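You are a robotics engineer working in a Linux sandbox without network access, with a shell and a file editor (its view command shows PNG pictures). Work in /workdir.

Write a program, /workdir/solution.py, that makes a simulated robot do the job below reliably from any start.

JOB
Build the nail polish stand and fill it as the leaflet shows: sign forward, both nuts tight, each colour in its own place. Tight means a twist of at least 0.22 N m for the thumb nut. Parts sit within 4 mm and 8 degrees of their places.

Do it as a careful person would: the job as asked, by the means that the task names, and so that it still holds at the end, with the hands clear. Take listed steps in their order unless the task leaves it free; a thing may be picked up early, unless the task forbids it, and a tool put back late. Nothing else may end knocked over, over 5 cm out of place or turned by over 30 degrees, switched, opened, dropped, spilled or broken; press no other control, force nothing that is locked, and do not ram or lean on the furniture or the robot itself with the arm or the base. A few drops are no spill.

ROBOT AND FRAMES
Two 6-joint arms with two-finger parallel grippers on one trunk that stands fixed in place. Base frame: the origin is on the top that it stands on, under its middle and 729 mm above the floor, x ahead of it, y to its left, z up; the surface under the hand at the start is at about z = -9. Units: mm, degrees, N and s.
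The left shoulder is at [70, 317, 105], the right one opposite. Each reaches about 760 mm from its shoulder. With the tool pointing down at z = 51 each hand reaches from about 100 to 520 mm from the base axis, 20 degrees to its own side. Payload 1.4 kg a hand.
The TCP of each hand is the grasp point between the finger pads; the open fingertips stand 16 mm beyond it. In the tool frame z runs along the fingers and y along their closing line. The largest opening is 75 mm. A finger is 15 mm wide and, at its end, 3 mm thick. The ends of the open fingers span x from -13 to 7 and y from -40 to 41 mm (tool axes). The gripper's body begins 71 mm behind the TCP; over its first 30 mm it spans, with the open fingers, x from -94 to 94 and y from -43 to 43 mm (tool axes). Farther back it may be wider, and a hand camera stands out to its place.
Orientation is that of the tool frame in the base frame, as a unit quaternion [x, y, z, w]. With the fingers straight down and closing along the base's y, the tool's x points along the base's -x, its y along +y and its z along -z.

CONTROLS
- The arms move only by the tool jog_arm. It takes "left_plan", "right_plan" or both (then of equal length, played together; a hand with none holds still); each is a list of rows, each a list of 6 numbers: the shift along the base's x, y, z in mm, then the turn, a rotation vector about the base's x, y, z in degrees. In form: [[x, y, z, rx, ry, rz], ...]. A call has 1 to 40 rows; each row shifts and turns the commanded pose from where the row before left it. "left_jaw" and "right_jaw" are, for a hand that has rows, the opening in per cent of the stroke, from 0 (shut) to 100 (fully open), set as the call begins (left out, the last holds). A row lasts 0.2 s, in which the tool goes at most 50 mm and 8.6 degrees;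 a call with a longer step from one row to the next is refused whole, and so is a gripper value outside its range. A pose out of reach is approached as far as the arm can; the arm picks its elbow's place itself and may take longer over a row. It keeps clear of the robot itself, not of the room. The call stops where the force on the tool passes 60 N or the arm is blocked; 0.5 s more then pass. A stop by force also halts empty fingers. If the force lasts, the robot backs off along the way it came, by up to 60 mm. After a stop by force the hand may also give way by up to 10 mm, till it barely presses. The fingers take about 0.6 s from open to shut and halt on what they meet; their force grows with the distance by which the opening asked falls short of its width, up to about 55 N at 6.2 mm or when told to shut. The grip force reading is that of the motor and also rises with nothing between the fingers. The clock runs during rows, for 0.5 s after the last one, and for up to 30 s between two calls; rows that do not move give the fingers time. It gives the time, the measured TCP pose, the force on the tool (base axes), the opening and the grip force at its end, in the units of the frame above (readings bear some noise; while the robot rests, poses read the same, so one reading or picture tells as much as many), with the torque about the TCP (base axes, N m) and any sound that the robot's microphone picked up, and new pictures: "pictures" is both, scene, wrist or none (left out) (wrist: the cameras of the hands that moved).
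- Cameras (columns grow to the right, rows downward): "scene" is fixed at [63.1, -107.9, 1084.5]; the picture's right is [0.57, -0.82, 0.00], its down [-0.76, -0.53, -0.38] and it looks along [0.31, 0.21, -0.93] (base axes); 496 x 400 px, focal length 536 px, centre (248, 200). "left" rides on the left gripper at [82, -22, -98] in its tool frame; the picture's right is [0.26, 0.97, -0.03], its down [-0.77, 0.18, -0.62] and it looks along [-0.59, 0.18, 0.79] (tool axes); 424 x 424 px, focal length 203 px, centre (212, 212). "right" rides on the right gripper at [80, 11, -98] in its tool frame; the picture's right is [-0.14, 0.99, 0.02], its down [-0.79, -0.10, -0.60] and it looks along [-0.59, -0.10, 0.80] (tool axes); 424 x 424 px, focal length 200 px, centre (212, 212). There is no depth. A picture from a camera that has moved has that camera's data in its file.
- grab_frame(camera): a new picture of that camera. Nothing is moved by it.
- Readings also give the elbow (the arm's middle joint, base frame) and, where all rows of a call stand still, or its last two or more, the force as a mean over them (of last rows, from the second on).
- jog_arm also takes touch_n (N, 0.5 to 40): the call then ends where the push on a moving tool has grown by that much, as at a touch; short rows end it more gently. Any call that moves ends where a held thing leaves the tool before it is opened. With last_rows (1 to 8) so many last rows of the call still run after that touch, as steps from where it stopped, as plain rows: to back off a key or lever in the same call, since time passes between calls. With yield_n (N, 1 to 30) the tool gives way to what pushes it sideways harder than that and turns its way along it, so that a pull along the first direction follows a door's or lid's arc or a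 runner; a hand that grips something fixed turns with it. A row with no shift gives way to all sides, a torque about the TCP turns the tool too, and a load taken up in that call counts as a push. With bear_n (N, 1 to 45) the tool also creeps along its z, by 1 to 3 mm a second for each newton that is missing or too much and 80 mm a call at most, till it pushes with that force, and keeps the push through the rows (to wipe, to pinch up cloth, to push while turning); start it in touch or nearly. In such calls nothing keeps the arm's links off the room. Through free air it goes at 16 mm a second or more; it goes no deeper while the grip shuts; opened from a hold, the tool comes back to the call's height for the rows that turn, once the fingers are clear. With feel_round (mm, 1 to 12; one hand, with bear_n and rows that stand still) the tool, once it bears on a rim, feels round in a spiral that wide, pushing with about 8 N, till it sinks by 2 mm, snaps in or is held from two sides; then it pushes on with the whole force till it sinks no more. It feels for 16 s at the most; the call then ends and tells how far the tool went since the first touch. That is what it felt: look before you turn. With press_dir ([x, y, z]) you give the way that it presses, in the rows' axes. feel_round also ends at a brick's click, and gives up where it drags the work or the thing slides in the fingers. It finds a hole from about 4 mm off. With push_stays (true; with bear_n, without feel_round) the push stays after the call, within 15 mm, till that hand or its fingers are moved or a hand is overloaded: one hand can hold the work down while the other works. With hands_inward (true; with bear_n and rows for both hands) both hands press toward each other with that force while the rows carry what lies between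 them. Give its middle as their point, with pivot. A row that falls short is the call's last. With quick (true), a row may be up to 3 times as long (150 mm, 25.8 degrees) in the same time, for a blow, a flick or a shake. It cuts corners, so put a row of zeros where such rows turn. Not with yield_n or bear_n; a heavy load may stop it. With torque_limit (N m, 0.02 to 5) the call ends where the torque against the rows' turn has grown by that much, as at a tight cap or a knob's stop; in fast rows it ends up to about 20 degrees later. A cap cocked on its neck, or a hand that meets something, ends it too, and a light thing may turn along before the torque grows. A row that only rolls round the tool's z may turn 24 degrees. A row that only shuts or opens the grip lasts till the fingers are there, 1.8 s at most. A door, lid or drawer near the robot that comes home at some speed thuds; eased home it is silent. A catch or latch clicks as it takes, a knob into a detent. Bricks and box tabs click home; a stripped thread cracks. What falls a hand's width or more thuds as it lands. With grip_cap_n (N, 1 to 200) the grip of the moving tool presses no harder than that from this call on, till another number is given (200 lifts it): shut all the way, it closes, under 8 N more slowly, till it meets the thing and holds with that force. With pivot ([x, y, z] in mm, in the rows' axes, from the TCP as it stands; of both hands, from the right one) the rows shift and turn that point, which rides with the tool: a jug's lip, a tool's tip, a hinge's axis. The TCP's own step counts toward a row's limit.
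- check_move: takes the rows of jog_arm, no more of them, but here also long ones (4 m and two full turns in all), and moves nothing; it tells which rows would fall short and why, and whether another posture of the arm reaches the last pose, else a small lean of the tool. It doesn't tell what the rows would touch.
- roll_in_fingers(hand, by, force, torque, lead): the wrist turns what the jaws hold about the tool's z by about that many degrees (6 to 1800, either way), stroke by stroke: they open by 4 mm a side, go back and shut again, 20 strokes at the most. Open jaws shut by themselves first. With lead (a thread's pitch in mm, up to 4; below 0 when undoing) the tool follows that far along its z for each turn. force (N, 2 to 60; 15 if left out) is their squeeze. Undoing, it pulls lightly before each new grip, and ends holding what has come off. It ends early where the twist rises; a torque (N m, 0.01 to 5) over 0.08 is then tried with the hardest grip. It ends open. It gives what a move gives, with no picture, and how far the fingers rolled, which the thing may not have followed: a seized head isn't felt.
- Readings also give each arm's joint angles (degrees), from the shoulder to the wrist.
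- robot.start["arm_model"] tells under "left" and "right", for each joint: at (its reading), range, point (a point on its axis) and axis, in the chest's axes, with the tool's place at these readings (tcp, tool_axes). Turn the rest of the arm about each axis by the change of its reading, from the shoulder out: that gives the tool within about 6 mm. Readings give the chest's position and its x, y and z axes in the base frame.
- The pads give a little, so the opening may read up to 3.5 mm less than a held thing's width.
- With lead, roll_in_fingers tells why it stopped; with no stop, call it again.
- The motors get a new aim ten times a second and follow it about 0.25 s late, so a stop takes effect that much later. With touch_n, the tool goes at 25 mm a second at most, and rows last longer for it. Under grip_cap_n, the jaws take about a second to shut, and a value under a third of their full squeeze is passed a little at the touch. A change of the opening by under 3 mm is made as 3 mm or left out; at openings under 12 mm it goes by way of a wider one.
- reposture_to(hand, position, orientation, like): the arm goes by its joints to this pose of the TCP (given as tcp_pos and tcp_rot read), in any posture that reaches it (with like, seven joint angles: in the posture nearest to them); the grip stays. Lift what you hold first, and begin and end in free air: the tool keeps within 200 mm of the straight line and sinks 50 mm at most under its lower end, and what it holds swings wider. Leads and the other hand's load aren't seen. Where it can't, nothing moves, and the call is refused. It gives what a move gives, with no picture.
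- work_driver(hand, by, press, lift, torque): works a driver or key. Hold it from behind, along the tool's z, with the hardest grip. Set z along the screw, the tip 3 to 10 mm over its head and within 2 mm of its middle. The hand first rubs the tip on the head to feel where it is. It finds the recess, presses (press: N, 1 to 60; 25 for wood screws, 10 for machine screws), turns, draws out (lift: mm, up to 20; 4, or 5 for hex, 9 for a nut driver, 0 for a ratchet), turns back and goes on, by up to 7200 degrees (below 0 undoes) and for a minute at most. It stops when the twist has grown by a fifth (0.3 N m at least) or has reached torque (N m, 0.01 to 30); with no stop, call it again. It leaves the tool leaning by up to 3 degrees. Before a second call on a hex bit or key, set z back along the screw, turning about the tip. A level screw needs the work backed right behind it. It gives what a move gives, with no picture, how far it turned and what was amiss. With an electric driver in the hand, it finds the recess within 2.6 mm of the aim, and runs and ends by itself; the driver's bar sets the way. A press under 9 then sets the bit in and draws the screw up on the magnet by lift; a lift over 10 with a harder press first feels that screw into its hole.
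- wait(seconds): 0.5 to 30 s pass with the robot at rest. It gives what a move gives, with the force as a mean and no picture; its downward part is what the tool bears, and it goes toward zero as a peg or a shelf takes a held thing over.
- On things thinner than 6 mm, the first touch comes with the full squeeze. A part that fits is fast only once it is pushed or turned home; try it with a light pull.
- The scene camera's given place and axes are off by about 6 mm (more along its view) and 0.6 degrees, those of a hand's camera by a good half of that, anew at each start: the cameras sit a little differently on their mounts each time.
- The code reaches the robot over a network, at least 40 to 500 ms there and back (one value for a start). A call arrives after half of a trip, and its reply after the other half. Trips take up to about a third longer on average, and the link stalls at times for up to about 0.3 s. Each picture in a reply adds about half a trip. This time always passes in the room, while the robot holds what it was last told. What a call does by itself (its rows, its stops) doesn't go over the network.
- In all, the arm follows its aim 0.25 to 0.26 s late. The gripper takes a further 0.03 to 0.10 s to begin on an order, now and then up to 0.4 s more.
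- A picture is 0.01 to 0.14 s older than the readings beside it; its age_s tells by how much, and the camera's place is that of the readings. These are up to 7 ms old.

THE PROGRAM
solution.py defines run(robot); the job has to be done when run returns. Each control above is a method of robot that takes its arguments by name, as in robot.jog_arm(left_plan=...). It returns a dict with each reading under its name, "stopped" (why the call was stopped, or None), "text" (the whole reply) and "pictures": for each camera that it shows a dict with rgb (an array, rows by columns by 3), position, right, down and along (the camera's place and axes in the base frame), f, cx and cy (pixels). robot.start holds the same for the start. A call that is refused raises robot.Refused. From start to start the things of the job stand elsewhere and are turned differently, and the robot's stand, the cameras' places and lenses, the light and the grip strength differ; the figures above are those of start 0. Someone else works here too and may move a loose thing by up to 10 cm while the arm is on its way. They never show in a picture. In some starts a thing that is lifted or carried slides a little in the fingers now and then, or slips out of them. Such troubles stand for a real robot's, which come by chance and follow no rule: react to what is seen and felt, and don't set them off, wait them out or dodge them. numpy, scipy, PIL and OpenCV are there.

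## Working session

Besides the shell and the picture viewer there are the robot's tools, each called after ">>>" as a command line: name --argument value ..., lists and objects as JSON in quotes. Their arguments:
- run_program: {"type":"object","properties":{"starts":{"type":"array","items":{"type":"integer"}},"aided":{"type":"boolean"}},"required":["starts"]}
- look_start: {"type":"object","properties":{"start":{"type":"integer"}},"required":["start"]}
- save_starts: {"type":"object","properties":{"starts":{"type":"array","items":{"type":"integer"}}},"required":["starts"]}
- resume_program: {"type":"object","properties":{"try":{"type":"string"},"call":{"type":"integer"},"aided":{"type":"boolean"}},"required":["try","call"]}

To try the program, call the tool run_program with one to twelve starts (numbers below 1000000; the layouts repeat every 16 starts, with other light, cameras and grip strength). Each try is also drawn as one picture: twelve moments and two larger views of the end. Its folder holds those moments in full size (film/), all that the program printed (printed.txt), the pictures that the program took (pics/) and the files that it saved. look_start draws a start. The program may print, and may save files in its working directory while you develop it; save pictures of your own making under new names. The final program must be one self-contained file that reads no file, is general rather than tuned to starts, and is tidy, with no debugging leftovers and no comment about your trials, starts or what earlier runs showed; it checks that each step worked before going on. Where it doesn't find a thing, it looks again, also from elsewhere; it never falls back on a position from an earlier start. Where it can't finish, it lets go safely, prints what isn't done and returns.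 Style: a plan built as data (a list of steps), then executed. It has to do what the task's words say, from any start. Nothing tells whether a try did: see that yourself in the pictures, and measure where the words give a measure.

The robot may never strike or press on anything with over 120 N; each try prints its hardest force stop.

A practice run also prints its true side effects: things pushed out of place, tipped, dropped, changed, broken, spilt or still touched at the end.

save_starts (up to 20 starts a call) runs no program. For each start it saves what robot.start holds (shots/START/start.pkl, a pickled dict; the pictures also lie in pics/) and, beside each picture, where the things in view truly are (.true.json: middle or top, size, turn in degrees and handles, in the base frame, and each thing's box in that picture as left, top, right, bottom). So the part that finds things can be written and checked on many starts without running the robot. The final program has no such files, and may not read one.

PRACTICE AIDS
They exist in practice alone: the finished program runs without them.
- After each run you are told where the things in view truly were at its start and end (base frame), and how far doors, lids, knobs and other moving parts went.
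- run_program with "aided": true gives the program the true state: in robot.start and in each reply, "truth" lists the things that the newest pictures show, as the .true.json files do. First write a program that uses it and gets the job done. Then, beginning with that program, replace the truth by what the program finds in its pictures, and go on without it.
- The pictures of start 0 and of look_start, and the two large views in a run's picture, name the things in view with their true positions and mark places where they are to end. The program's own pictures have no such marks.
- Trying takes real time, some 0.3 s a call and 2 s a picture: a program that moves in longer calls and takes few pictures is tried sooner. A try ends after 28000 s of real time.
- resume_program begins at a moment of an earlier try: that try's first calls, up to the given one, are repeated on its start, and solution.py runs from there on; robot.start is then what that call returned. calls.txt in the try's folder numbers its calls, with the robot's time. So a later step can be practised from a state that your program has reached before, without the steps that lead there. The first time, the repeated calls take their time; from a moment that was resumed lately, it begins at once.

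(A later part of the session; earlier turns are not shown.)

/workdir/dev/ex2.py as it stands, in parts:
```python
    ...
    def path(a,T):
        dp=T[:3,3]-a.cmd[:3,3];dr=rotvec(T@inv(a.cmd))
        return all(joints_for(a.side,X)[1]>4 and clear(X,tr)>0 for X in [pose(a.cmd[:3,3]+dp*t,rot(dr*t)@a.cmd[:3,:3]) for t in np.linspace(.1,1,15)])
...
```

```bash
cd /workdir; cat src/scene.py src/parts.py
```

```text
# ---------------------------------------------------------------- the scene

BOARD_AREA = ((-125, -600), (250, 345))
FREE_AREA = ((-104, -545), (210, 319))
FALLEN = {"side": [pose((0, 70 * way, 3), rot(EX * 90 * way)) for way in (-1, 1)], "shelf": [], "sign": [],
          "nut": [pose((0, 0, 14), rot(EX * 180))], "bottle": [pose((-25, 0, 13.3), rot(EY * 90))]}
RESTING = (6, 6, 1.5, 1, 1, 5)
AT_REST = (2, 2, 0.7, 0.7, 0.7, 1.5)
IN_HAND = (1.5, 0.4, 1.5, 0.7, 2.5, 0.7)
PLAY = {"side": (0.3, 0.2, 0.1, 0.8, 0.05, 0.1), "shelf": (0.5, 0.6, 0.2, 0.1, 0.4, 0.2), 
        "sign": (0.6, 1.2, 0.3, 0.1, 1.5, 0.3), "nut": (0.6, 1.2, 0.5, 0.3, 0.3, 0.3)}
SHAPES = {"side": SIDE, "shelf": SHELF, "sign": SIGN, "nut": NUT, "bottle": BOTTLE}
COUNTS = {"side": 2, "shelf": 3, "sign": 1, "nut": 2, "bottle": 12}
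LEAST_SUPPORT = {"side": 0.5, "shelf": 0.6, "sign": 0.55, "nut": 0.6, "bottle": 0.52}


def share(support):
    return support[0] / (support[1] + 20)


def turns(count):
    return [pose(rotation=rot(EZ * angle)) for angle in np.arange(count) * 360 / count]


def nearest_shots(shots, point, count=8):
    seeing = [shot for shot in shots if shot.inside(shot.project(point), -20)]
    return sorted(seeing, key=lambda shot: np.linalg.norm(shot.camera[:3, 3] - point)
                  * (2 - sample(clear_of_hand(shot), shot.project([point]))[0]))[:count]


class Scene(Estimate):
    """The stand and the loose parts."""

    base = bench = support = None

    def on_stand(self, x=0.0, y=0.0, z=0.0):
        return self.base.T @ pose((x, y, z))

    def all(self, name, loose=False):
        return [thing for thing in self.things if thing.name == name and not (loose and thing.seat)]

    def calibrate(self, shots):
        """Calibrate both arms from many shots and find the base in them."""
        untaught = self.covariance.copy()
        self.update(shots[:8], [], ((10, 3.0, True), (5, 1.5, True), (2, 0.7, False)), fingers=True)
        for shot in shots:
            shot.maps.clear()
            shot.refresh()
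        features, with_fingers = [features_of(shot) for shot in shots], self.covariance
        for tolerance, scales in ((0.2, (8, 4, 2, 1)), (0.012, (1, 0.6))):
            self.covariance = with_fingers.copy()
            bundle = Bundle(shots, feature_tracks(shots, features, tolerance))
            self.update(shots, [], [(0, scale, False) for scale in scales], bundle)
        guesses = [by_colour(shots, BASE, pose(), [10], pose(EZ * z), ((100, -300), (550, 500)), np.arange(-90, 90, 4), 1)[0]
                   for z in range(-6, 50, 9)]
        base = Thing("base", BASE, max(guesses, key=lambda guess: guess[0])[1])
        self.covariance = untaught
        if share(self.try_fit(shots, base, WIDE[1:], (20, 20, 20, 1.5, 1.5, 5))) < 0.3:
            raise Failed("the base is not in sight")
        base.T, base.seat, self.base = pose(base.T[:3, 3], rot(EZ * yaw_of(base.T))), (0, 0, 0), base
        self.doubt(base, (30, 30, 30, 0.01, 0.01, 5))
        self.update(shots, [base], WIDE[1:], bundle, fingers=True)
        self.doubt(base, (0.01,) * 6)
        self.bench = base.T
        self.fixtures = [(BENCH, self.bench), (LEAFLET, self.bench @ LEAFLET_POSE), (MAST, pose())]

    def ground(self, area, step=2.5):
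        """A grid over an area of the bench, each cell at the height of the broad top there."""
        cells = grid(*area, step) + EZ * TABLE_TOP
        for shape, T in [(BENCH, self.bench)] + [(thing.shape, thing.T) for thing in self.things if not thing.holder]:
            local = apply(inv(T) @ self.bench, cells)
            for solid in shape.solids[shape.solids[:, 3:5].min(1) > 20]:
                over = (np.abs(local - solid[:3]) < solid[3:6])[..., :2].all(-1)
                cells[over, 2] = np.maximum(cells[over, 2], solid[2] + solid[5] + T[2, 3] - self.bench[2, 3])
        return cells

    def candidates(self, shots, name, rest, area, count):
        """(score, pose) pairs at which a part of this kind may be in this rest pose."""
        board, shape, upright = shifted(self.bench, EZ * BOARD_TOP), SHAPES[name], rest[2, 2] > 0.9
        if name in ("nut", "bottle"):
            others = [(thing.shape, thing.T) for thing in self.things if not thing.holder] + self.fixtures
            rests = [turn @ rest for turn in turns(1 if abs(rest[2, 2]) > 0.9 else 36)]
            return by_edges(shots, shape, rests, self.bench, self.ground(area), others, 2 * count + 4)
        if name == "side":
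            return by_colour(shots, shape, rest, (35, 60, 100) if upright else (5,), board, area, np.arange(0, 360, 5), 8)
        levels = (10,) if name == "shelf" else (5, 30)
        return [guess for lift in (10, 0) for guess in
                by_colour(shots, shape, rest, levels, shifted(board, EZ * lift), area, np.arange(-90, 90, 4), 2 * count + 2)]

    def missing(self, name):
        return COUNTS[name] - len(self.all(name))

    def find(self, shots, name, area, rests=(pose(),)):
        """Take up the parts of a kind that are not yet known, as far as the shots show them."""
        shape, sigma = SHAPES[name], (8, 8, 3, 4, 4, 6) if name == "side" or len(rests) > 1 else RESTING
        schedule = {"side": ROUGH, "shelf": WIDE[1:], "sign": WIDE[1:]}.get(name, FINE)
        guesses = [T for rest in rests for _, T in self.candidates(shots, name, rest, area, self.missing(name))]

        def merit(thing):
            if self.overlaps(thing):
                return 0
            support = self.try_fit(nearest_shots(shots, apply(thing.T, shape.centre)), thing, schedule, sigma)
            return 0 if self.overlaps(thing) else share(support)

        for thing in sorted((Thing(name, shape, T) for T in guesses), key=merit, reverse=True):
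            if self.missing(name) and merit(thing) > LEAST_SUPPORT[name]:
                self.doubt(thing, sigma)
                support = self.update(nearest_shots(shots, apply(thing.T, shape.centre)), [thing], FINE[1:])
                log("found", name, (inv(self.base.T) @ thing.T)[:3, 3], rotvec(inv(self.base.T) @ thing.T), share(support[thing]))  # DEV
                if name == "sign":
                    self.face_sign(shots, thing)

    def face_sign(self, shots, sign):
        """Turn the sign's frame so that its front is the lettered face; gives whether that was so already."""
        front, back = (lettering(shots, sign.T @ turn) for turn in turns(2))
        log("lettering", front, back)  # DEV
        if back > front:
            sign.T = sign.T @ turns(2)[1]
        return back <= front

    def note_colours(self, shots, bottles):
        for shot, bottle in itertools.product(shots, bottles):
            bottle.tone = bottle.tone + body_tone(shot, bottle.pose_in(shot), self.blockers(shot, bottle))

    def bottles_by_colour(self):
        bottles = self.all("bottle")
        return dict(zip(name_colours([bottle.tone[:3] / bottle.tone[3] for bottle in bottles], IN_BOTTLE)[0], bottles))

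    def free_places(self, thing, random, count=150):
        """Poses at which a thing can be set down on the board; a side needs a slot."""
        if thing.name == "side":
            slots = [self.on_stand(0, y, 0) for y in (-RAIL_Y, RAIL_Y)]
            others = [other.T[:3, 3] for other in self.all("side") if other is not thing]
            yield from (T for T in slots if all(np.linalg.norm(T[:3, 3] - other) > 30 for other in others))
            return
        others = Obstacles([(other.shape, other.T) for other in self.things if other is not thing and not other.holder]
                           + self.fixtures)
        rests = [pose()] + FALLEN["bottle"] * (thing.name == "bottle")
        for _ in range(40 * count):
            place = pose((*random.uniform(*FREE_AREA), BOARD_TOP), rot(EZ * random.uniform(0, 360))) @ rests[random.integers(len(rests))]
            balls = moved_balls(place, thing.shape.balls())
            if (balls[:, :2] > FREE_AREA[0]).all() and (balls[:, :2] < FREE_AREA[1]).all():
                balls[:, 2], balls[:, 3] = np.maximum(balls[:, 2], BOARD_TOP + 16), 0
                if others.gap(moved_balls(self.bench, balls)) > 15.5:
                    count -= 1
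                    yield self.bench @ place
            if not count:
                break

    def overlaps(self, thing):
        solids = thing.shape.solids
        cores = moved_balls(thing.T, np.c_[solids[:, :3], solids[:, 3:6].min(1)])
        others = [(other.shape, other.T) for other in self.things if other is not thing and other.holder is None]
        return Obstacles(others + self.fixtures[1:]).gap(cores) < -2.5

    def true_seat(self, T, fit):
        """The pose of a seat, going by where the parts that carry it truly are."""
        def shift_at(point):
            part = min((thing for thing in self.things if thing.seat),
                       key=lambda thing: thing.shape.distance(apply(inv(thing.T), [point]))[0])
            return apply(part.T @ inv(self.on_stand(*part.seat)), point) - point

        shifts = np.array([shift_at(point + EZ * fit.depth) for point in apply(T, fit.feet)])
        return nudged(T, np.r_[shifts.mean(0), 0, 0, math.degrees((shifts[0] - shifts[-1]) @ T[:3, 0] / (2 * RAIL_Y))])

    def shaken(self, slide=0.2):
        """Allow for the stand sliding on the board, and for the seated parts moving within their play."""
        together = np.zeros((len(self.covariance), 3))
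        for thing in self.things:
            if thing.seat:
                swing = np.r_[cross(EZ, (thing.T - self.base.T)[:3, 3]), np.degrees(EZ)] / 150
                together[thing.index:thing.index + 6] = slide * np.c_[np.eye(6, 2), swing]
                if thing.name in PLAY:
                    self.doubt(thing, PLAY[thing.name], self.base.T[:3, :3])
        self.covariance += together @ together.T

    def likely_poses(self, thing, shot):
        """Poses to start a fit from: the known one, then such as a nudge or a slip in the fingers gives."""
        T = thing.T
        if thing.holder is None:
            return [T] + [shifted(T, far * turn[:3, 0]) for far in (2.5, 6) for turn in turns(6)]
        down = unit(-shot.tool[thing.holder][0][2, :3] * (1, 0, 1))
        slips = sorted(itertools.product(range(0, 30, 5), (0, -6, 6, -14, 14, -25, 25)), key=lambda slip: slip[0] + 2 * abs(slip[1]))
        return [pose(rotation=rot(EY * angle)) @ shifted(T, down * far) for far, angle in slips]

    def align(self, shots, without=None):
        """Bring new shots into line with the things at rest."""
        covariance = self.covariance.copy()
        self.support = self.update(shots, [thing for thing in self.things if not thing.holder and thing is not without], ROUGH[:3])
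        self.covariance = covariance

    def refit(self, shots, thing, sigma, least):
        """Look for a thing at its likely poses; gives whether it is at one."""
        before, best = thing.T, (least, None)
        for T, schedule in itertools.product(self.likely_poses(thing, shots[0]), (FINE, WIDE[1:] if thing.shape.colour else ROUGH)):
            thing.T = T
            support = self.try_fit(shots, thing, schedule, np.multiply(sigma, 2))
            best = max(best, (support[0] / (support[1] + 4) - 0.03 * (T is not before), thing.T), key=lambda pair: pair[0])
            if best[0] > (0.85 if schedule is FINE else 0.75):
                break
        thing.T = before if best[1] is None else best[1]
        log("track" if best[1] is not None else "LOST", thing.name, difference(thing.T, before), "%.2f%s" % (best[0], "*" * (T is not before)), support[1])  # DEV
        return best[1] is not None

    def track(self, shots, thing, sigma):
        """Measure a thing anew against the things around it; gives whether it is seen near its known pose."""
        record(self, shots, thing, sigma)  # DEV
        self.align(shots, thing)
        seen = self.refit(shots, thing, sigma, 0.5 if thing.name == "bottle" else 0.6)
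        if seen:
            self.doubt(thing, sigma)
        others = [other for other in self.things if other is not thing and not other.holder
                  and not (thing.holder and other.name == "bottle")]
        self.support.update(self.update(shots, [thing] * seen + others, FINE[1:]))
        show(self, shots)  # DEV
        return seen

    def gone(self, shots, point, within=170):
        """The loose things near a point that the shots should show plainly, but don't."""
        doubtful = [thing for thing, (good, total) in self.support.items() if total > 40 and good < 0.3 * total
                    and not thing.seat and not thing.holder and np.linalg.norm(thing.T[:3, 3] - point) < within]
        return [thing for thing in doubtful if not self.refit(shots, thing, AT_REST, 0.42)]


# ---------------------------------------------------------------- the kit

# The stand's frame lies on the middle of the base's top, with x to the back and y to the left.
BOARD_TOP, TABLE_TOP = -16.3, -28.3
RAIL_Y, RAIL_TOP = 100.0, 15.6
STEPS = ((35.0, 76.0), (-9.0, 51.0), (-53.0, 26.0))
TAB_TOP, STUD_X, POST_TOP, STUD_TOP = 14.0, 67.0, 146.0, 164.0
POCKETS_Y = (67.5, 22.5, -22.5, -67.5)
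SHELF_TOP, POCKET_FLOOR, SIGN_BAR = 11.0, 4.0, 6.0
THREAD_START, PITCH = 157.0, 0.8
POCKETS = [(x, y, z + POCKET_FLOOR) for x, z in STEPS for y in POCKETS_Y]
LEAFLET_POSE = pose((248.2, 0, 0), rot(EY * 30))


def base_shape():
    shape = Shape("gold").box((-90.1, -119.8, -13.5), (89.2, 119.8, 0))
    shape.rectangle(-82.2, 0, 4.1, 50, 0, 0)
    for y in (-RAIL_Y, RAIL_Y):
        shape.box((-81.2, y - 9, 0), (81.2, y + 9, RAIL_TOP), face=6)
        shape.rectangle(0, y, 75.45, 3.2, RAIL_TOP, 14, face=6, hole=True)
    return shape


def side_shape():
    shape = Shape("pink").solid((59, -3, 0), (75, 3, POST_TOP)).post(STUD_X, 0, 2.3, POST_TOP, STUD_TOP)
    shape.flank(STUD_X, 0, (2.2, POST_TOP + 3), (2.2, STUD_TOP - 2))
    corners = [(-75, 1), (75, 1), (75, POST_TOP), (59, POST_TOP)]
    for x, z in STEPS:
        corners += [(corners[-1][0], z), (x - 22, z)]
    shape.prism([(x, -3, z) for x, z in corners], -EY, 6)
    for x, z in STEPS:
        shape.edges = shape.edges[(np.abs(shape.edges[:, :3] - (x, 0, z)) > (9, 9, 1)).any(1)]
        shape.solid((x - 22, -3, 0), (75, 3, z)).solid((x - 8, -3, z), (x + 8, 3, z + 11.8))
        shape.solid((x - 6.6, -1.6, z), (x + 6.6, 1.6, z + TAB_TOP))
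        shape.taper(x, (8, 3, z), (8, 3, z + 11.5))
        shape.taper(x, (8, 3, z + 11.5), (6.4, 1.4, z + TAB_TOP))
        shape.rectangle(x, 0, 6.4, 1.4, z + TAB_TOP, 3, face=3)
    return shape


def shelf_shape():
    shape = Shape("white").box((-21, -111, 0), (21, 111, SHELF_TOP))
    for y in POCKETS_Y:
        shape.ring((0, y, SHELF_TOP), 14.56, EZ, 7, hole=True)
    for y in (-RAIL_Y, RAIL_Y):
        shape.rectangle(0, y, 8.6, 3.6, SHELF_TOP, 11, hole=True)
    return shape


def sign_shape():
    shape = Shape("pink").box((-9, -111, 0), (9, 111, SIGN_BAR)).box((-2.5, -59.8, SIGN_BAR), (2.5, 59.8, 41.8))
    for y in (-RAIL_Y, RAIL_Y):
        shape.ring((0, y, SIGN_BAR), 3.2, EZ, 6, hole=True)
    return shape


def nut_shape():
    shape = Shape("gold").post(0, 0, 12.5, 4, 14).post(0, 0, 6, 0, 4)
    shape.ring((0, 0, 14), 12.5, EZ, 10)
    shape.ring((0, 0, 14), 2.55, EZ, 10, hole=True)
    shape.ring((0, 0, 4), 12.5, -EZ, 10)
    shape.flank(0, 0, (12.5, 5), (12.5, 13))
    return shape


def bottle_shape():
    shape = Shape(None).post(0, 0, 13.3, 1, 34).post(0, 0, 7.6, 34, 50).post(0, 0, 6.6, 50, 69)
    shape.flank(0, 0, (13.7, 5), (13.7, 29))
    shape.flank(0, 0, (7.9, 40), (6.6, 67))
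    shape.ring((0, 0, 1), 13.2, -EZ, 30)
    shape.ring((0, 0, 38), 8, -EZ, 30)
    shape.ring((0, 0, 69), 6.5, EZ, 30)
    return shape


def bench_shape():
    shape = Shape(None).solid((-600, -1500, -100), (900, 1200, TABLE_TOP))
    shape.solid((-112, -553, TABLE_TOP), (218, 327, BOARD_TOP))
    for x in (137, 199):
        shape.solid((x - 9, -93, BOARD_TOP), (x + 9, 69, 0))
    for y in (-392.5, -482.5):
        shape.solid((-45, y - 4, BOARD_TOP), (218, y + 4, BOARD_TOP + 10))
    return shape


BASE, SIDE, SHELF, SIGN = base_shape(), side_shape(), shelf_shape(), sign_shape()
NUT, BOTTLE, BENCH = nut_shape(), bottle_shape(), bench_shape()
LEAFLET = Shape(None).solid((0, -117, -30), (60, 303, 277))
MAST = Shape(None).post(0, 0, 35, -20, 1100).post(0, 0, 65, -20, 50)
```

>>> run_program --starts '[96,99,114,119]'

```text
start 96: the program ran to its end; ended at 1861 s after 729 calls; force stops 0; side effects: none; picture: runs/027_start96/film.png
truly, at the start (base frame, mm): stepped side middle [385.0, 261.0, 85.0], turned 12.0 degrees; stepped side middle [424.0, 255.0, 85.0], turned 6.0 degrees; polish shelf middle [303.0, -195.0, 18.0], turned 98.0 degrees; polish shelf middle [383.0, -162.0, 18.0], turned 95.0 degrees; polish shelf middle [473.0, -143.0, 18.0], turned -82.0 degrees; header sign middle [545.0, -130.0, 34.0], turned -89.0 degrees; display polish bottle middle [393.0, 384.0, 37.0], turned 37.0 degrees; display polish bottle middle [327.0, 475.0, 37.0], turned 44.0 degrees; display polish bottle middle [358.0, 523.0, 37.0], turned 131.0 degrees; display polish bottle middle [236.0, 484.0, 37.0], turned 154.0 degrees; display polish bottle middle [323.0, 433.0, 37.0], turned -95.0 degrees; display polish bottle middle [117.0,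 440.0, 37.0], turned 28.0 degrees; display polish bottle middle [396.0, 479.0, 37.0], turned -54.0 degrees; display polish bottle middle [114.0, 395.0, 37.0], turned -89.0 degrees; display polish bottle middle [245.0, 559.0, 37.0], turned 115.0 degrees; display polish bottle middle [281.0, 419.0, 37.0], turned 127.0 degrees
truly, at the end (base frame, mm): stepped side middle [228.0, 342.0, 101.0], turned -78.0 degrees; stepped side middle [269.0, 146.0, 101.0], turned -78.0 degrees; polish shelf middle [197.0, 233.0, 50.0], turned 102.0 degrees; polish shelf middle [239.0, 242.0, 75.0], turned 102.0 degrees; polish shelf middle [282.0, 251.0, 100.0], turned -78.0 degrees; header sign middle [314.0, 258.0, 185.0], turned -78.0 degrees; display polish bottle middle [327.0, 475.0, 37.0], turned 44.0 degrees; display polish bottle middle [236.0, 484.0, 37.0], turned 154.0 degrees; display polish bottle middle [226.0, 307.0, 108.0], turned -92.0 degrees; display polish bottle middle [235.0, 264.0, 108.0], turned -63.0 degrees; display polish bottle middle [112.0, 377.0, 37.0], turned -75.0 degrees; display polish bottle middle [268.0, 317.0, 133.0], turned 82.0 degrees; display polish bottle middle [277.0, 273.0, 133.0], turned 172.0 degrees; display polish bottle middle [287.0, 229.0, 133.0], turned 90.0 degrees; thumb nut middle [293.0, 356.0, 177.0], turned 93.0 degrees; polish stand base middle [248.0, 244.0, 19.0], turned -78.0 degrees
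A nut is tight at 0.43 N m.
A nut is tight at 0.46 N m.
Trying to fill pocket 3 of the back row: the left arm has no free way.
Trying to fill pocket 4 of the middle row: the bottle slipped in the fingers.
Trying to fill pocket 4 of the middle row: the bottle slipped in the fingers.
Trying to fill pocket 4 of the middle row: the bottle slipped in the fingers.
Trying to fill pocket 4 of the middle row: the bottle slipped in the fingers.
Trying to fill pocket 4 of the middle row: the bottle slipped in the fingers.
Trying to fill pocket 4 of the middle row: the bottle slipped in the fingers.
Trying to fill pocket 4 of the middle row: stopped in row 3 (left hand): the arm was blocked (hand on the robot's body); the commanded pose is now the measured one.
Not done: fill pocket 4 of the middle row; fill pocket 1 of the front row; fill pocket 2 of the front row; fill pocket 3 of the front row; fill pocket 4 of the front row; check the filled stand.

start 99: the program ran to its end; ended at 2742 s after 1098 calls; force stops 0; side effects: none; picture: runs/027_start99/film.png
truly, at the start (base frame, mm): stepped side middle [397.0, 107.0, 84.0], turned 2.0 degrees; stepped side middle [456.0, 115.0, 84.0], turned 4.0 degrees; polish shelf middle [285.0, -308.0, 18.0], turned 88.0 degrees; polish shelf middle [354.0, -331.0, 18.0], turned -97.0 degrees; polish shelf middle [433.0, -319.0, 18.0], turned 92.0 degrees; header sign middle [496.0, -296.0, 33.0], turned 100.0 degrees; display polish bottle middle [421.0, 449.0, 37.0], turned 19.0 degrees; display polish bottle middle [387.0, 262.0, 37.0], turned 64.0 degrees; display polish bottle middle [262.0, 391.0, 37.0], turned 27.0 degrees; display polish bottle middle [405.0, 353.0, 37.0], turned 90.0 degrees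; display polish bottle middle [454.0, 294.0, 37.0], turned 118.0 degrees; display polish bottle middle [180.0, 295.0, 37.0], turned 128.0 degrees; display polish bottle middle [340.0, 421.0, 37.0], turned 58.0 degrees; display polish bottle middle [317.0, 376.0, 37.0], turned 2.0 degrees; display polish bottle middle [266.0, 284.0, 37.0], turned -1.0 degrees; display polish bottle middle [460.0, 380.0, 37.0], turned 24.0 degrees
truly, at the end (base frame, mm): stepped side middle [273.0, 219.0, 100.0], turned -90.0 degrees; stepped side middle [274.0, 19.0, 100.0], turned -90.0 degrees; polish shelf middle [220.0, 118.0, 50.0], turned -89.0 degrees; polish shelf middle [264.0, 119.0, 75.0], turned 90.0 degrees; polish shelf middle [308.0, 119.0, 100.0], turned -90.0 degrees; header sign middle [340.0, 119.0, 185.0], turned -90.0 degrees; display polish bottle middle [220.0, 184.0, 83.0], turned -24.0 degrees; display polish bottle middle [220.0, 140.0, 83.0], turned -65.0 degrees; display polish bottle middle [219.0, 95.0, 83.0], turned 8.0 degrees; display polish bottle middle [221.0, 51.0, 83.0], turned 84.0 degrees; display polish bottle middle [265.0, 186.0, 108.0], turned 94.0 degrees; display polish bottle middle [265.0, 142.0, 108.0], turned 83.0 degrees; display polish bottle middle [264.0, 97.0, 108.0], turned 30.0 degrees; display polish bottle middle [264.0, 52.0, 108.0], turned -16.0 degrees; display polish bottle middle [309.0, 186.0, 133.0], turned 48.0 degrees; display polish bottle middle [309.0, 142.0, 133.0], turned 13.0 degrees
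Trying to put on the left nut: the nut slipped in the fingers.
A nut is tight at 0.40 N m.
A nut is tight at 0.34 N m.
Trying to fill pocket 2 of the back row: the bottle slipped in the fingers.
Trying to fill pocket 1 of the middle row: the bottle slipped in the fingers.
Trying to fill pocket 1 of the middle row: the bottle slipped in the fingers.
Trying to fill pocket 1 of the front row: the bottle slipped in the fingers.
Trying to fill pocket 1 of the front row: the bottle slipped in the fingers.
Trying to fill pocket 2 of the front row: the bottle slipped in the fingers.
Trying to fill pocket 2 of the front row: the left arm has no free way.
Trying to fill pocket 2 of the front row: the left arm has no free way.
Trying to fill pocket 2 of the front row: the left arm has no free way.
Trying to fill pocket 4 of the front row: the bottle slipped in the fingers.
The stand is built and filled.

start 114: the program ran to its end; ended at 1948 s after 678 calls; force stops 0; side effects: none; picture: runs/027_start114/film.png
truly, at the start (base frame, mm): stepped side middle [425.0, 160.0, 89.0], turned -1.0 degrees; stepped side middle [464.0, 158.0, 89.0], turned -6.0 degrees; polish shelf middle [248.0, -273.0, 23.0], turned 79.0 degrees; polish shelf middle [339.0, -264.0, 23.0], turned 90.0 degrees; polish shelf middle [397.0, -281.0, 23.0], turned 87.0 degrees; header sign middle [474.0, -249.0, 38.0], turned 84.0 degrees; display polish bottle middle [203.0, 467.0, 42.0], turned -100.0 degrees; display polish bottle middle [327.0, 371.0, 42.0], turned 144.0 degrees; display polish bottle middle [241.0, 400.0, 42.0], turned 133.0 degrees; display polish bottle middle [197.0, 396.0, 42.0], turned 66.0 degrees; display polish bottle middle [325.0, 412.0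, 42.0], turned 108.0 degrees; display polish bottle middle [430.0, 439.0, 42.0], turned -79.0 degrees; display polish bottle middle [378.0, 489.0, 42.0], turned -1.0 degrees; display polish bottle middle [397.0, 340.0, 42.0], turned -164.0 degrees; display polish bottle middle [495.0, 375.0, 42.0], turned 99.0 degrees; display polish bottle middle [374.0, 409.0, 42.0], turned -38.0 degrees
truly, at the end (base frame, mm): stepped side middle [291.0, 274.0, 105.0], turned -91.0 degrees; stepped side middle [287.0, 74.0, 105.0], turned -91.0 degrees; polish shelf middle [236.0, 175.0, 55.0], turned 89.0 degrees; polish shelf middle [279.0, 174.0, 80.0], turned 89.0 degrees; polish shelf middle [324.0, 174.0, 105.0], turned 89.0 degrees; header sign middle [356.0, 173.0, 190.0], turned -91.0 degrees; display polish bottle middle [238.0, 243.0, 88.0], turned -161.0 degrees; display polish bottle middle [236.0, 198.0, 88.0], turned 129.0 degrees; display polish bottle middle [234.0, 153.0, 88.0], turned 132.0 degrees; display polish bottle middle [233.0, 108.0, 88.0], turned -9.0 degrees; display polish bottle middle [280.0, 241.0, 113.0], turned 125.0 degrees; display polish bottle middle [279.0, 196.0, 113.0], turned -102.0 degrees; display polish bottle middle [279.0, 152.0, 113.0], turned -31.0 degrees; display polish bottle middle [278.0, 106.0, 113.0], turned -148.0 degrees; display polish bottle middle [326.0, 241.0, 138.0], turned 56.0 degrees; display polish bottle middle [324.0, 150.0, 138.0], turned -53.0 degrees
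Trying to fit the sign: the sign is not seen in the hand.
A nut is tight at 0.39 N m.
A nut is tight at 0.49 N m.
Trying to fill pocket 1 of the back row: the left arm has no free way.
Trying to fill pocket 1 of the back row: the bottle does not go in.
Trying to fill pocket 2 of the front row: the left arm has no free way.
The stand is built and filled.

start 119: the program ran to its end; ended at 2176 s after 752 calls; force stops 0; side effects: none; picture: runs/027_start119/film.png
truly, at the start (base frame, mm): stepped side middle [423.0, 140.0, 93.0], turned -5.0 degrees; stepped side middle [470.0, 154.0, 93.0], turned -7.0 degrees; polish shelf middle [226.0, -282.0, 27.0], turned 77.0 degrees; polish shelf middle [302.0, -294.0, 27.0], turned 84.0 degrees; polish shelf middle [381.0, -293.0, 27.0], turned 86.0 degrees; header sign middle [450.0, -272.0, 42.0], turned 78.0 degrees; display polish bottle middle [345.0, 392.0, 46.0], turned 16.0 degrees; display polish bottle middle [245.0, 492.0, 46.0], turned 138.0 degrees; display polish bottle middle [353.0, 334.0, 46.0], turned -81.0 degrees; display polish bottle middle [482.0, 464.0, 46.0], turned 150.0 degrees; display polish bottle middle [250.0, 398.0, 46.0], turned -115.0 degrees; display polish bottle middle [442.0, 240.0, 46.0], turned 179.0 degrees; display polish bottle middle [503.0, 328.0, 46.0], turned -134.0 degrees; display polish bottle middle [273.0, 455.0, 46.0], turned 72.0 degrees; display polish bottle middle [430.0, 448.0, 46.0], turned -86.0 degrees; display polish bottle middle [381.0, 435.0, 46.0], turned -146.0 degrees
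truly, at the end (base frame, mm): stepped side middle [297.0, 264.0, 109.0], turned -95.0 degrees; stepped side middle [278.0, 65.0, 109.0], turned -95.0 degrees; polish shelf middle [234.0, 169.0, 59.0], turned 85.0 degrees; polish shelf middle [278.0, 166.0, 84.0], turned 85.0 degrees; polish shelf middle [323.0, 162.0, 109.0], turned 85.0 degrees; header sign middle [354.0, 158.0, 194.0], turned -95.0 degrees; display polish bottle middle [344.0, 392.0, 46.0], turned 16.0 degrees; display polish bottle middle [245.0, 492.0, 46.0], turned 138.0 degrees; display polish bottle middle [482.0, 464.0, 46.0], turned 150.0 degrees; display polish bottle middle [250.0, 398.0, 46.0], turned -115.0 degrees; display polish bottle middle [441.0, 240.0, 46.0], turned 179.0 degrees; display polish bottle middle [502.0, 328.0, 46.0], turned -134.0 degrees; display polish bottle middle [273.0, 455.0, 46.0], turned 72.0 degrees; display polish bottle middle [329.0, 229.0, 142.0], turned -100.0 degrees; display polish bottle middle [274.0, 161.0, 104.0], turned -10.0 degrees; display polish bottle middle [304.0, 385.0, 46.0], turned 90.0 degrees
Trying to fit the sign: the sign slipped in the fingers.
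A nut is tight at 0.46 N m.
A nut is tight at 0.40 N m.
Trying to fill pocket 2 of the back row: a bottle is not where it was.
Trying to fill pocket 2 of the back row: no grip brings the bottle to its place.
Trying to fill pocket 2 of the back row: no grip brings the bottle to its place.
Trying to fill pocket 2 of the back row: no grip brings the bottle to its place.
Trying to fill pocket 2 of the back row: no grip brings the bottle to its place.
Trying to fill pocket 2 of the back row: no grip brings the bottle to its place.
Trying to fill pocket 2 of the back row: no grip brings the bottle to its place.
Not done: fill pocket 2 of the back row; fill pocket 3 of the back row; fill pocket 4 of the back row; fill pocket 1 of the middle row; fill pocket 2 of the middle row; fill pocket 3 of the middle row; fill pocket 4 of the middle row; fill pocket 1 of the front row; fill pocket 2 of the front row; fill pocket 3 of the front row; fill pocket 4 of the front row; check the filled stand.
```

View /workdir/runs/027_start99/film.png

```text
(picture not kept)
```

```bash
cd /workdir; cat dev/lg.sh; du -sh runs/027*; df -h /workdir | tail -1; grep -c . runs/027_start*/log.txt; grep CHECKPOINT runs/027_start99/log.txt | tail -1
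```

```text
# lg.sh 017_101 [grep args]
d=$(ls -d /workdir/runs/$(echo $1 | sed 's/_\([0-9]\)/_start\1/; /_/!s/$/*/') | head -1); shift
if [ $# -eq 0 ]; then grep -v -e found -e travel -e settle -e ' track ' -e CHECKP -e '^  ' $d/log.txt; else grep "$@" $d/log.txt; fi | sed 's/np.float64//g; s/array//g; s/  */ /g; s/\[ /[/g; s/ \]/]/g' | cut -c1-${W:-170}
909M	runs/027_start114
1.4G	runs/027_start119
894M	runs/027_start96
2.1G	runs/027_start99
/dev/vda        252G   11G   71G  13% /
runs/027_start114/log.txt:878
runs/027_start119/log.txt:1097
runs/027_start96/log.txt:932
runs/027_start99/log.txt:1702
1098 2742 CHECKPOINT cpu 452
```

```bash
cd /workdir/runs; for d in 027_start96 027_start99 027_start114 027_start119; do echo $d; du -sh $d/* | grep -v K | tr '\n' ' '; echo; ls $d/pics/*.png | wc -l; python - <<E
import os,glob,time
fs=sorted(glob.glob('$d/rp/*.pkl'),key=lambda f:int(os.path.basename(f)[:-4]))
print([(os.path.basename(f)[:-4],time.strftime('%H:%M',time.gmtime(os.path.getmtime(f)))) for f in fs[::len(fs)//10]+fs[-1:]])
E
done
```

```text
027_start96
33M	027_start96/ck 3.1M	027_start96/film 1.5M	027_start96/film.png 48M	027_start96/ov 146M	027_start96/pics 295M	027_start96/rp 368M	027_start96/tr 
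571
[('2', '12:35'), ('59', '12:39'), ('132', '12:44'), ('190', '12:49'), ('230', '12:53'), ('297', '13:03'), ('358', '13:12'), ('427', '13:19'), ('532', '13:31'), ('595', '13:37'), ('725', '13:43'), ('726', '13:43')]
027_start99
44M	027_start99/ck 3.2M	027_start99/film 1.4M	027_start99/film.png 111M	027_start99/ov 332M	027_start99/pics 691M	027_start99/rp 874M	027_start99/tr 
1336
[('2', '12:35'), ('146', '12:44'), ('233', '12:53'), ('317', '13:04'), ('397', '13:13'), ('478', '13:22'), ('569', '13:33'), ('680', '13:45'), ('793', '14:01'), ('925', '14:14'), ('1087', '14:27'), ('1097', '14:28')]
027_start114
38M	027_start114/ck 3.1M	027_start114/film 1.4M	027_start114/film.png 48M	027_start114/ov 159M	027_start114/pics 294M	027_start114/rp 367M	027_start114/tr 
569
[('2', '12:36'), ('60', '12:39'), ('129', '12:44'), ('241', '12:55'), ('291', '13:02'), ('329', '13:06'), ('420', '13:18'), ('484', '13:27'), ('546', '13:32'), ('607', '13:37'), ('675', '13:44'), ('677', '13:44')]
027_start119
23M	027_start119/ck 3.0M	027_start119/film 1.4M	027_start119/film.png 81M	027_start119/ov 252M	027_start119/pics 452M	027_start119/rp 559M	027_start119/tr 
876
[('2', '12:36'), ('89', '12:42'), ('190', '12:49'), ('248', '12:56'), ('313', '13:05'), ('375', '13:14'), ('429', '13:21'), ('485', '13:29'), ('539', '13:37'), ('637', '13:48'), ('745', '14:01'), ('751', '14:01')]
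```

```bash
cd /workdir; cat src/arms.py src/grasps.py
```

```text
# ---------------------------------------------------------------- driving the joints

STIFFNESS = np.radians([80, 80, 80, 10, 10, 10]) * 1000  # N mm for each degree
FULLY_OPEN = 75.0


class Failed(Exception):
    """A step did not work out."""


class Stopped(Failed):
    """The robot ended a move early."""


def tool_at(side, q):
    return chain(side, q)[-1]


def paced(side, waypoints, millimetres=40.0, degrees=6.5):
    """Joint angles, row by row, along straight lines between waypoints, easing in and out."""
    rows = []
    for a, b in zip(waypoints, waypoints[1:]):
        poses = [tool_at(side, a + (b - a) * t) for t in np.linspace(0, 1, 6)]
        steps = np.array([difference(B, A) for A, B in zip(poses, poses[1:])]).reshape(-1, 2, 3)
        need = 5 * (np.linalg.norm(steps, axis=2) / (millimetres, degrees)).max()
        shares = np.ones(1) if need < 0.3 else np.r_[0.3, np.ones(math.ceil(max(need - 0.6, 0))), 0.3]
        rows += [a + (b - a) * t for t in np.cumsum(shares) / shares.sum()]
    return rows


class Friction:
    """By how much each joint trails its command: a bias, a lag against its way of turning and a sag with reach."""

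    def __init__(self):
        self.state = np.c_[np.zeros(6), [0.28, 0.48, 0.5, 0.4, 0.48, 0.46], [0, -0.4, -0.1, 0, 0, 0]]
        self.covariance = np.tile(np.diag([0.15 ** 2, 0.12 ** 2, 0.2 ** 2]), (6, 1, 1))
        self.way = np.zeros(6)

    def _terms(self, q):
        return np.c_[np.ones(6), self.way, np.full(6, (q[1] - 5) / 30)]

    def lead(self, q, turn):
        """How far the command has to lead the joints after they turn by this much more."""
        self.way = np.clip(self.way + turn / 0.15, -1, 1)
        return (self.state * self._terms(q)).sum(1)

    def learn(self, q, lag, turned):
        self.covariance[:, 0, 0] += 0.02 ** 2 + 0.0008 * min(turned.max(), 40)
        self.covariance[:, 1, 1] += 0.01 ** 2
        for joint in np.flatnonzero((turned > 0.3) & (np.abs(self.way) == 1)):
            row = self._terms(q)[joint]
            gain = self.covariance[joint] @ row / (row @ self.covariance[joint] @ row + 0.2 ** 2)
            self.state[joint] += gain * np.clip(lag[joint] - row @ self.state[joint], -1, 1)
            self.covariance[joint] -= np.outer(gain, row @ self.covariance[joint])


class Drive:
    """The robot's controls in terms of joint angles, with what was last commanded and read."""

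    def __init__(self, robot, scene):
        self.robot, self.scene = robot, scene
        self.q = {side: read_joints(robot.start, side) for side in SIDES}
        self.command = dict(self.q)
        self._note(robot.start)

    def _note(self, reply):
        self.reply = reply
        for side in SIDES:
            q = read_joints(reply, side)
            if np.abs(q - self.q[side]).max() > 0.3:
                self.scene.arm_moved(side, np.abs(q - self.q[side]).max())
            self.q[side] = q

    def play(self, paths, opening=None, look=(), **options):
        """Command rows of joint angles for one or both arms; gives the shots of the cameras in look."""
        paths = {side: [self.command[side]] + list(paths.get(side, [])) for side in {*paths, *look}}
        rows = []
        for k in range(1, max(map(len, paths.values())) + bool(look)):
            steps = np.array([difference(*(tool_at(side, path[min(n, len(path) - 1)]) for n in (k, k - 1)))
                              for side, path in paths.items()])
            pieces = int((np.linalg.norm(steps.reshape(-1, 2, 3), axis=2) / (49, 8.5)).max()) + 1
            rows += [steps / pieces] * pieces
        for side, width in (opening or {}).items():
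            options[side + "_jaw"] = float(np.clip(100 * width / FULLY_OPEN, 0, 100))
        for first in range(0, len(rows), 40):
            for n, side in enumerate(paths):
                options[side + "_plan"] = [row[n].round(4).tolist() for row in rows[first:first + 40]]
            if look and first + 40 >= len(rows):
                options["pictures"] = "wrist"
            self._note(self.robot.jog_arm(**options))
            if self.reply["stopped"]:
                self.command.update({side: self.q[side] for side in paths})
                raise Stopped(self.reply["stopped"])
        self.command.update({side: path[-1] for side, path in paths.items()})
        return [Shot(self.reply, side, self.scene.calibration) for side in look]


# ---------------------------------------------------------------- one arm among the things

HOME = {"left": np.array([30.0, -28, 6, -14, 0, 0]), "right": np.array([-10.0, -28, 6, -14, 0, 0])}
LEVERS = np.radians([450, 450, 400, 280, 200, 130])  # mm that the hand goes for each degree
TRAVEL_GAP = 16.0


class Arm:
    def __init__(self, side, drive, scene):
        self.side, self.drive, self.scene = side, drive, scene
        self.calibration = scene.calibration[side]
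        self.friction = Friction()
        self.random = np.random.default_rng(len(side))
        self.held = self.other = self.grasp = self.way_out = None

    @property
    def q(self):
        return self.drive.q[self.side]

    @property
    def width(self):
        return self.drive.reply[self.side + "_width"]

    @property
    def tool(self):
        return self.calibration.tool(self.q)[0]

    def carrying(self, T, height=0.0):
        """The tool pose that brings the held thing so far above a pose."""
        return shifted(T, EZ * height) @ inv(self.held.T)

    def solids(self, q=None):
        solids = arm_solids(self.calibration, self.q if q is None else q, self.width)
        return solids + ([(self.held.shape, solids[-1][1] @ self.held.T)] if self.held else [])

    def room(self, without=(), more=()):
        """What the arm must keep clear of, apart from the other arm."""
        things = [(thing.shape, thing.T) for thing in self.scene.things if not thing.holder and thing not in without]
        feet = [(LINK_SHAPES[0], calibration.foot) for calibration in self.scene.calibration.values()]
        return Obstacles(things + self.scene.fixtures + feet + list(more))

    def balls(self, width=None):
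        balls = hand_balls(self.width if width is None else width, self.calibration.mount)
        return np.vstack([balls, moved_balls(self.held.T, self.held.shape.balls())]) if self.held else balls

    def gap(self, q, room, balls):
        frames = self.calibration.frames(q)
        links = np.vstack([moved_balls(frames[link], some) for link, some in LINK_BALLS.items()])
        return min(room.gap(moved_balls(frames[-1], balls)), room.gap(links))

    def route(self, goal, width=None):
        """Waypoints from here to the goal that keep clear of everything."""
        room, balls = self.room(more=self.other.solids()), self.balls(width)
        ends = np.array([self.q, goal])
        end_gaps = np.array([self.gap(q, room, balls) for q in ends])

        def spare(q):
            wanted = min(TRAVEL_GAP, (end_gaps - 1.5 + 0.06 * np.linalg.norm((q - ends) * LEVERS, axis=1)).min())
            return self.gap(q, room, balls) - wanted

        @functools.lru_cache(None)
        def is_free(i, j):
            length, gone = np.abs(nodes[j] - nodes[i]) @ LEVERS, 3.0
            while gone < length:
                left = spare(nodes[i] + (nodes[j] - nodes[i]) * gone / length)
                if left < 0:
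                    return False
                gone += 8 + left
            return True

        nodes = list(ends)
        for count in (0, 40, 80, 160):
            for t in self.random.choice([0, 0, 0.3, 0.5, 0.7, 1, 1], count):
                q = ends[0] + (ends[1] - ends[0]) * t
                q = q + self.random.normal((0, -12, -8, 0, 0, 0), (8, 8, 8, 10, 12, 15)) * self.random.uniform(0.3, 1.6)
                q = np.clip(q, JOINT_LOW + 2, JOINT_HIGH - 2)
                if q[2] > -55 and spare(q) > 0:
                    nodes.append(q)
            lengths = spatial.distance.squareform(spatial.distance.pdist(np.array(nodes) * LEVERS)) + 60
            for _ in range(3 * len(nodes)):
                before = sparse.csgraph.dijkstra(lengths, indices=0, return_predecessors=True)[1]
                if before[1] < 0:
                    break
                way = [1]
                while way[0]:
                    way.insert(0, before[way[0]])
                blocked = next((pair for pair in zip(way, way[1:]) if not is_free(*sorted(pair))), None)
                if blocked is None:
                    return [nodes[i] for i in way]
                lengths[blocked] = lengths[blocked[::-1]] = 0
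        raise Failed("the %s arm has no free way" % self.side)

    def follow(self, path, opening=None, look=(), touching=False, **options):
        """Go along joint readings."""
        passed = [self.q] + path
        commands = [q + self.friction.lead(q, q - before) for before, q in zip(passed, path)]
        shots = self.drive.play({self.side: commands}, None if opening is None else {self.side: opening}, look, **options)
        if not touching:
            log("fr", self.side[0], *self.q, *(commands[-1] - self.q), *self.friction.way, *(path[-1] - self.q), *(path[-1] - passed[max(len(passed) - 4, 0)]), file="friction.txt")  # DEV
            self.friction.learn(self.q, commands[-1] - self.q, np.ptp(passed, axis=0))
        return shots

    def travel(self, goal, opening=None, look=()):
        """Go through free air to joint readings or to a tool pose."""
        goal = self.calibration.readings_for(goal) if np.ndim(goal) == 2 else goal
        width = max(self.width, opening or 0)
        if self.gap(goal, Obstacles(self.other.solids()), self.balls(width)) < 20:
            self.other.go_home()
        try:
            waypoints = self.route(goal, width)
        except Failed:
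            self.other.go_home()
            waypoints = self.route(goal, width)
        log("travel", self.side, goal, len(waypoints))  # DEV
        return self.follow(paced(self.side, waypoints, 28 if self.held else 36), opening, look)

    def go_home(self):
        if np.abs(self.q - HOME[self.side]).max() > 3:
            self.follow(paced(self.side, self.route(HOME[self.side])))

    def line(self, start, end, step):
        """Joint readings along the straight way between two tool poses."""
        change = difference(end, start)
        count = math.ceil(max(np.linalg.norm(change[:3]) / step, np.linalg.norm(change[3:]) / 4, 0.1))
        return [self.calibration.readings_for(nudged(start, change * k / count)) for k in range(1, count + 1)]

    def move(self, T, step=12.0, **options):
        return self.follow(self.line(self.tool, T, step), **options)

    def lift(self, height, step):
        """Go straight up, and once more if friction keeps the hand back."""
        goal = shifted(self.tool, EZ * height)
        self.move(goal, step)
        short = goal[2, 3] - self.tool[2, 3]
        if short > 4:
            self.move(shifted(goal, EZ * min(short, 10)), step)

    def dip(self, start, end, **options):
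        """Go back to one pose and from there to another, so that every joint's friction is known."""
        top, rest = self.calibration.readings_for(start), self.line(start, end, 2.5)
        return self.follow([top, top + 0.4 * np.sign(top - rest[-1]), top] + rest, **options)

    def settle(self, T, away, within=1.3):
        """Come to a tool pose from a little way off, till the TCP is within so many mm of it."""
        for attempt in range(6):
            log("  settle", difference(self.tool, T))  # DEV
            if np.linalg.norm(difference(self.tool, T)[:3] * (1, 1, 0.6)) < within + 0.2 * attempt:
                break
            self.dip(shifted(T, 4 * unit(away)), T)

    def grip(self, opening, look=(), **options):
        """Move the fingers while the arm keeps its command."""
        return self.drive.play({self.side: [self.drive.command[self.side]]}, {self.side: opening}, look, **options)

    def look(self):
        return self.drive.play({}, look=[self.side])

    def viewpoint(self, points, others=(), unlike=(), elevation=40.0, reach=(120, 420), facing=(0, 0, 0)):
        """Joint readings from which the camera sees the points well, from another side than the eyes in unlike."""
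        points = np.asarray(points, float)
        middle, room, balls = points.mean(0), self.room(more=others), self.balls()
        blockers = [(thing.shape, thing.T) for thing in self.scene.things if not thing.holder] + list(others)
        mount, tools, choices = self.calibration.mount, [self.tool], []
        heading = math.degrees(math.atan2(*(middle - ARM_FOOT[self.side])[1::-1]))
        for yaw, lean, roll, far, x, y in self.random.uniform((-130, -25, -45, reach[0], -0.5, -0.75),
                                                              (130, 75, 45, reach[1], 0.5, -0.1), (2000, 6)):
            R = hand_turn(heading + yaw, lean, roll)
            tools.append(pose(middle - R @ apply(mount, far * unit((x, y, 1))), R))
        for T in tools:
            q, margin = (self.q, 99) if T is tools[0] else self.calibration.roughly_for(T)
            if margin > 3:
                camera = T @ mount
                local, toward = apply(inv(camera), points), unit(camera[:3, 3] - middle)
                framed = (np.abs(local[:, :2] / np.maximum(local[:, 2:], 1) - (0, -0.42)) < (0.8, 0.45)).all(1)
                cost = (max(np.linalg.norm(local.mean(0)), reach[0]) / 100 + abs(math.degrees(math.asin(toward[2])) - elevation) / 25
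                        + 6 * (1 - framed.mean()) + sum(2.5 * (toward @ unit(eye - middle)) ** 4 for eye in unlike)
                        - 4 * toward @ facing + np.abs(q - self.q).max() / 200 + 0.6 * (q is not self.q))
                choices.append((cost, q, camera[:3, 3]))
        best = (np.inf, None)
        for cost, q, eye in sorted(choices, key=lambda choice: choice[0]):
            if cost < best[0] and self.gap(q, room, balls) > 24:
                best = min(best, (cost + 4 * hidden(eye, points, blockers, 1).mean(), q), key=lambda choice: choice[0])
        return best[1]


# ---------------------------------------------------------------- choosing grips

Grip = collections.namedtuple("Grip", "T width opening cost")
Hold = collections.namedtuple("Hold", "cost turn away")
Hop = collections.namedtuple("Hop", "cost arm grip take leave goal")
NO_HOLD = Hold(np.inf, None, None)
LIFT = 26.0
STROKE = 90.0
REGRIP_COST = 1.0


def side_grips():
    spots = ((-9, 46, 0.6), (6, 44, 0.2), (22, 50, 0), (24, 64, 0.2), (35, 74, 0.6), (67, 115, 2), (67, 132, 2.4))
    by_faces = [Grip(pose((x, 0, z), hand_turn(yaw, lean)), 6, opening, cost + abs(lean - 25) / 60 + yaw / 120 + 40 / opening)
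                for x, z, cost in spots for yaw in (0, 180) for lean in range(-60, 71, 5) for opening in (20, 32)
                if x > 60 or lean * (90 - yaw) >= 0]
    across_post = [Grip(pose((67, 0, z), hand_turn(yaw, lean)), 16, 38, 5 + abs(lean - 25) / 60)
                   for z in (118, 132) for yaw in (-90, 90) for lean in range(-40, 91, 10)]
    return by_faces + across_post


def shelf_grips():
    return [Grip(pose((0, y, 11), hand_turn(90, lean)), 42, opening, abs(y) / 30 + abs(lean - 15) / 40 + 12 / (opening - 42))
            for y in (0, -20, -45, -70, -95, 30) for lean in range(-25, 56, 5) for opening in (52, 60)]


def sign_grips():
    return [Grip(pose((0, y, 29), hand_turn(yaw, lean)), 4.6, 26, abs(y) / 30 + abs(lean - 15) / 40)
            for y in (0, -25, 25, -50, 50) for yaw in (-90, 90) for lean in range(-45, 61, 5)]


def nut_grips():
    return [Grip(pose((0, 0, 10), hand_turn(0, lean)) @ pose((0, 0, -11)), 24, opening, abs(lean - 20) / 20 + 12 / (opening - 25))
            for lean in range(0, 36, 5) for opening in (35, 45)]


def bottle_grips():
    by_cap = [Grip(pose((0, 0, 57), hand_turn(0, lean)) @ pose((0, 0, -3)), 14, 34, abs(lean - 20) / 50)
              for lean in (-60, -50, -40, -20, 0, 10, 20, 30, 35, 40, 45, 50, 60)]
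    by_body = [Grip(pose((0, 0, 20), hand_turn(0, lean)) @ pose((0, 0, -8)), 27.5, 46, 2 + abs(abs(lean) - 90) / 50)
               for lean in (-130, -110, -90, -70, 70, 90, 110, 130)]
    return by_cap + by_body


GRIPS = {"side": side_grips(), "shelf": shelf_grips(), "sign": sign_grips(), "nut": nut_grips(), "bottle": bottle_grips()}
SYMMETRY = {"side": turns(1), "shelf": turns(2), "sign": turns(1), "nut": turns(24), "bottle": turns(24)}


class Station:
    """A pose of a thing at which it is taken or set down, with the cost of each grip there."""

    def __init__(self, thing, T, room, tilts=(0,)):
        self.grips, self.T, self.room = GRIPS[thing.name], T, room
        self.turns = [(abs(tilt) / 3, pose(rotation=rot(EY * tilt)) @ turn) for tilt in tilts for turn in SYMMETRY[thing.name]]
        self.itself = Obstacles([(thing.shape, T)])
        self.known = {}

    def hold(self, arm, grip):
        """The cost of a grip here, the turn of the thing onto itself that it takes, and the open hand's way out."""
        if (arm, id(grip)) not in self.known:
            choices, best = [], NO_HOLD
            for cost, turn in self.turns:
                T = self.T @ turn @ grip.T
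                if T[2, 2] < -0.2:
                    q, margin = arm.calibration.roughly_for(T)
                    if margin > 3:
                        margin = min(margin, arm.calibration.roughly_for(shifted(T, EZ * LIFT))[1] + 1)
                    if margin > 3:
                        choices.append((cost + 8 / margin + (q[4] / 70) ** 2 + (q[5] / 130) ** 2, turn, T, q))
            for cost, turn, T, q in sorted(choices, key=lambda choice: choice[0]):
                if cost + 0.5 < best.cost:
                    gap, away = self._way_out(arm, grip, T, q)
                    if gap > 0 and cost + 8 / (gap + 1) < best.cost:
                        best = Hold(cost + 8 / (gap + 1), turn, away)
            self.known[arm, id(grip)] = best
        return self.known[arm, id(grip)]

    def _way_out(self, arm, grip, T, q):
        balls = hand_balls(grip.opening, arm.calibration.mount)
        upper, placed = balls[:, 2] < -20, moved_balls(T, balls)

        def gap_at(shift):
            moved = placed + np.r_[shift, 0]
            return min(self.room.gap(moved[upper]) - 3, 2 * self.room.gap(moved[~upper]), 3 * self.itself.gap(moved) - 12)

        best, here = (0, None), gap_at(np.zeros(3))
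        if here > 0 and arm.gap(q, self.room, balls[-1:]) > 3:
            for way in (EZ, unit(EZ - T[:3, 2]), -T[:3, 2], unit(T[:3, 0] / 2 - T[:3, 2])):
                swept = np.vstack([moved_balls(T, gripper_balls(width)[:40]) for width in np.linspace(0, grip.opening, 4)])
                far = next((far for far in range(20, 110, 6) if self.itself.gap(swept + np.r_[way * far, 0]) > 10), None)
                if far and best[0] < here and arm.calibration.roughly_for(shifted(T, way * far))[1] > 2:
                    gap = min(here, *(gap_at(way * far * t) for t in (0.25, 0.5, 0.75, 1)))
                    best = max(best, (gap, way * far), key=lambda choice: choice[0])
        return best


class InHand:
    """The station of a thing that an arm holds already."""

    def __init__(self, arm):
        self.arm, self.known = arm, {}
        self.grips = [arm.grasp._replace(T=inv(arm.held.T), cost=0)]

    def hold(self, arm, grip):
        return Hold(0.7, pose(), None) if arm is self.arm and grip is self.grips[0] else NO_HOLD


def best_hop(arms, start, end):
    """The best way to carry a thing from one station to another in one grip, or None."""
    best = None
    first, second = (end, start) if len(end.known) > len(start.known) else (start, end)
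    for grip, arm in itertools.product(sorted(start.grips, key=lambda grip: grip.cost), arms):
        limit = np.inf if best is None else best.cost
        if grip.cost + 1.4 < limit and grip.cost + first.hold(arm, grip).cost + 0.7 < limit:
            cost = grip.cost + first.hold(arm, grip).cost + second.hold(arm, grip).cost
            if cost < limit:
                best = Hop(cost, arm, grip, start.hold(arm, grip), end.hold(arm, grip), end.T)
    return best


def cost_of(hops):
    return sum(np.inf if hop is None else hop.cost + REGRIP_COST for hop in hops)


def best_hops(arms, start, end, stops):
    """The best way from one station to another that sets the thing down once or twice, or None."""
    best, found, outward, inward = [None], 0, [], []
    for stop in stops:
        hops = [best_hop(arms, start, stop), best_hop(arms, stop, end)]
        for hop, reached in zip(hops, (outward, inward)):
            if hop:
                reached.append((hop, stop))
        best, found = min(best, hops, key=cost_of), found + all(hops)
        if found >= 6:
            break
    if not found:
        outward, inward = (sorted(reached, key=lambda pair: pair[0].cost)[:12] for reached in (outward, inward))
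        for first, one in outward:
            best = min([best] + [[first, best_hop(arms, one, two), last] for last, two in inward], key=cost_of)
            if all(best):
                break
    return best if all(best) else None


def best_stroke(arms, T, room):
    """The arm, the grip and the yaw from which a nut at this pose is best turned clockwise by a stroke."""
    choices, yaws = [], np.arange(0, -360, -7.5)
    for arm, grip in itertools.product(arms, GRIPS["nut"][::2]):
        balls, ease = hand_balls(grip.opening, arm.calibration.mount), []
        for yaw in yaws:
            tool = pose(T[:3, 3], rot(EZ * yaw)) @ grip.T
            q, margin = arm.calibration.roughly_for(shifted(tool, EZ * 14))
            gap = min(room.gap(moved_balls(tool, balls[balls[:, 2] < 5])), arm.gap(q, room, balls[-1:])) if margin > 0 else 0
            ease.append(min(margin, 1.5 * gap, 12) - abs(q[1] - 10) / 20)
        choices += [(np.roll(ease, -k)[:round(STROKE / 7.5) + 1].min(), arm, grip, yaw) for k, yaw in enumerate(yaws)]
    return max(choices, key=lambda choice: choice[0])
```

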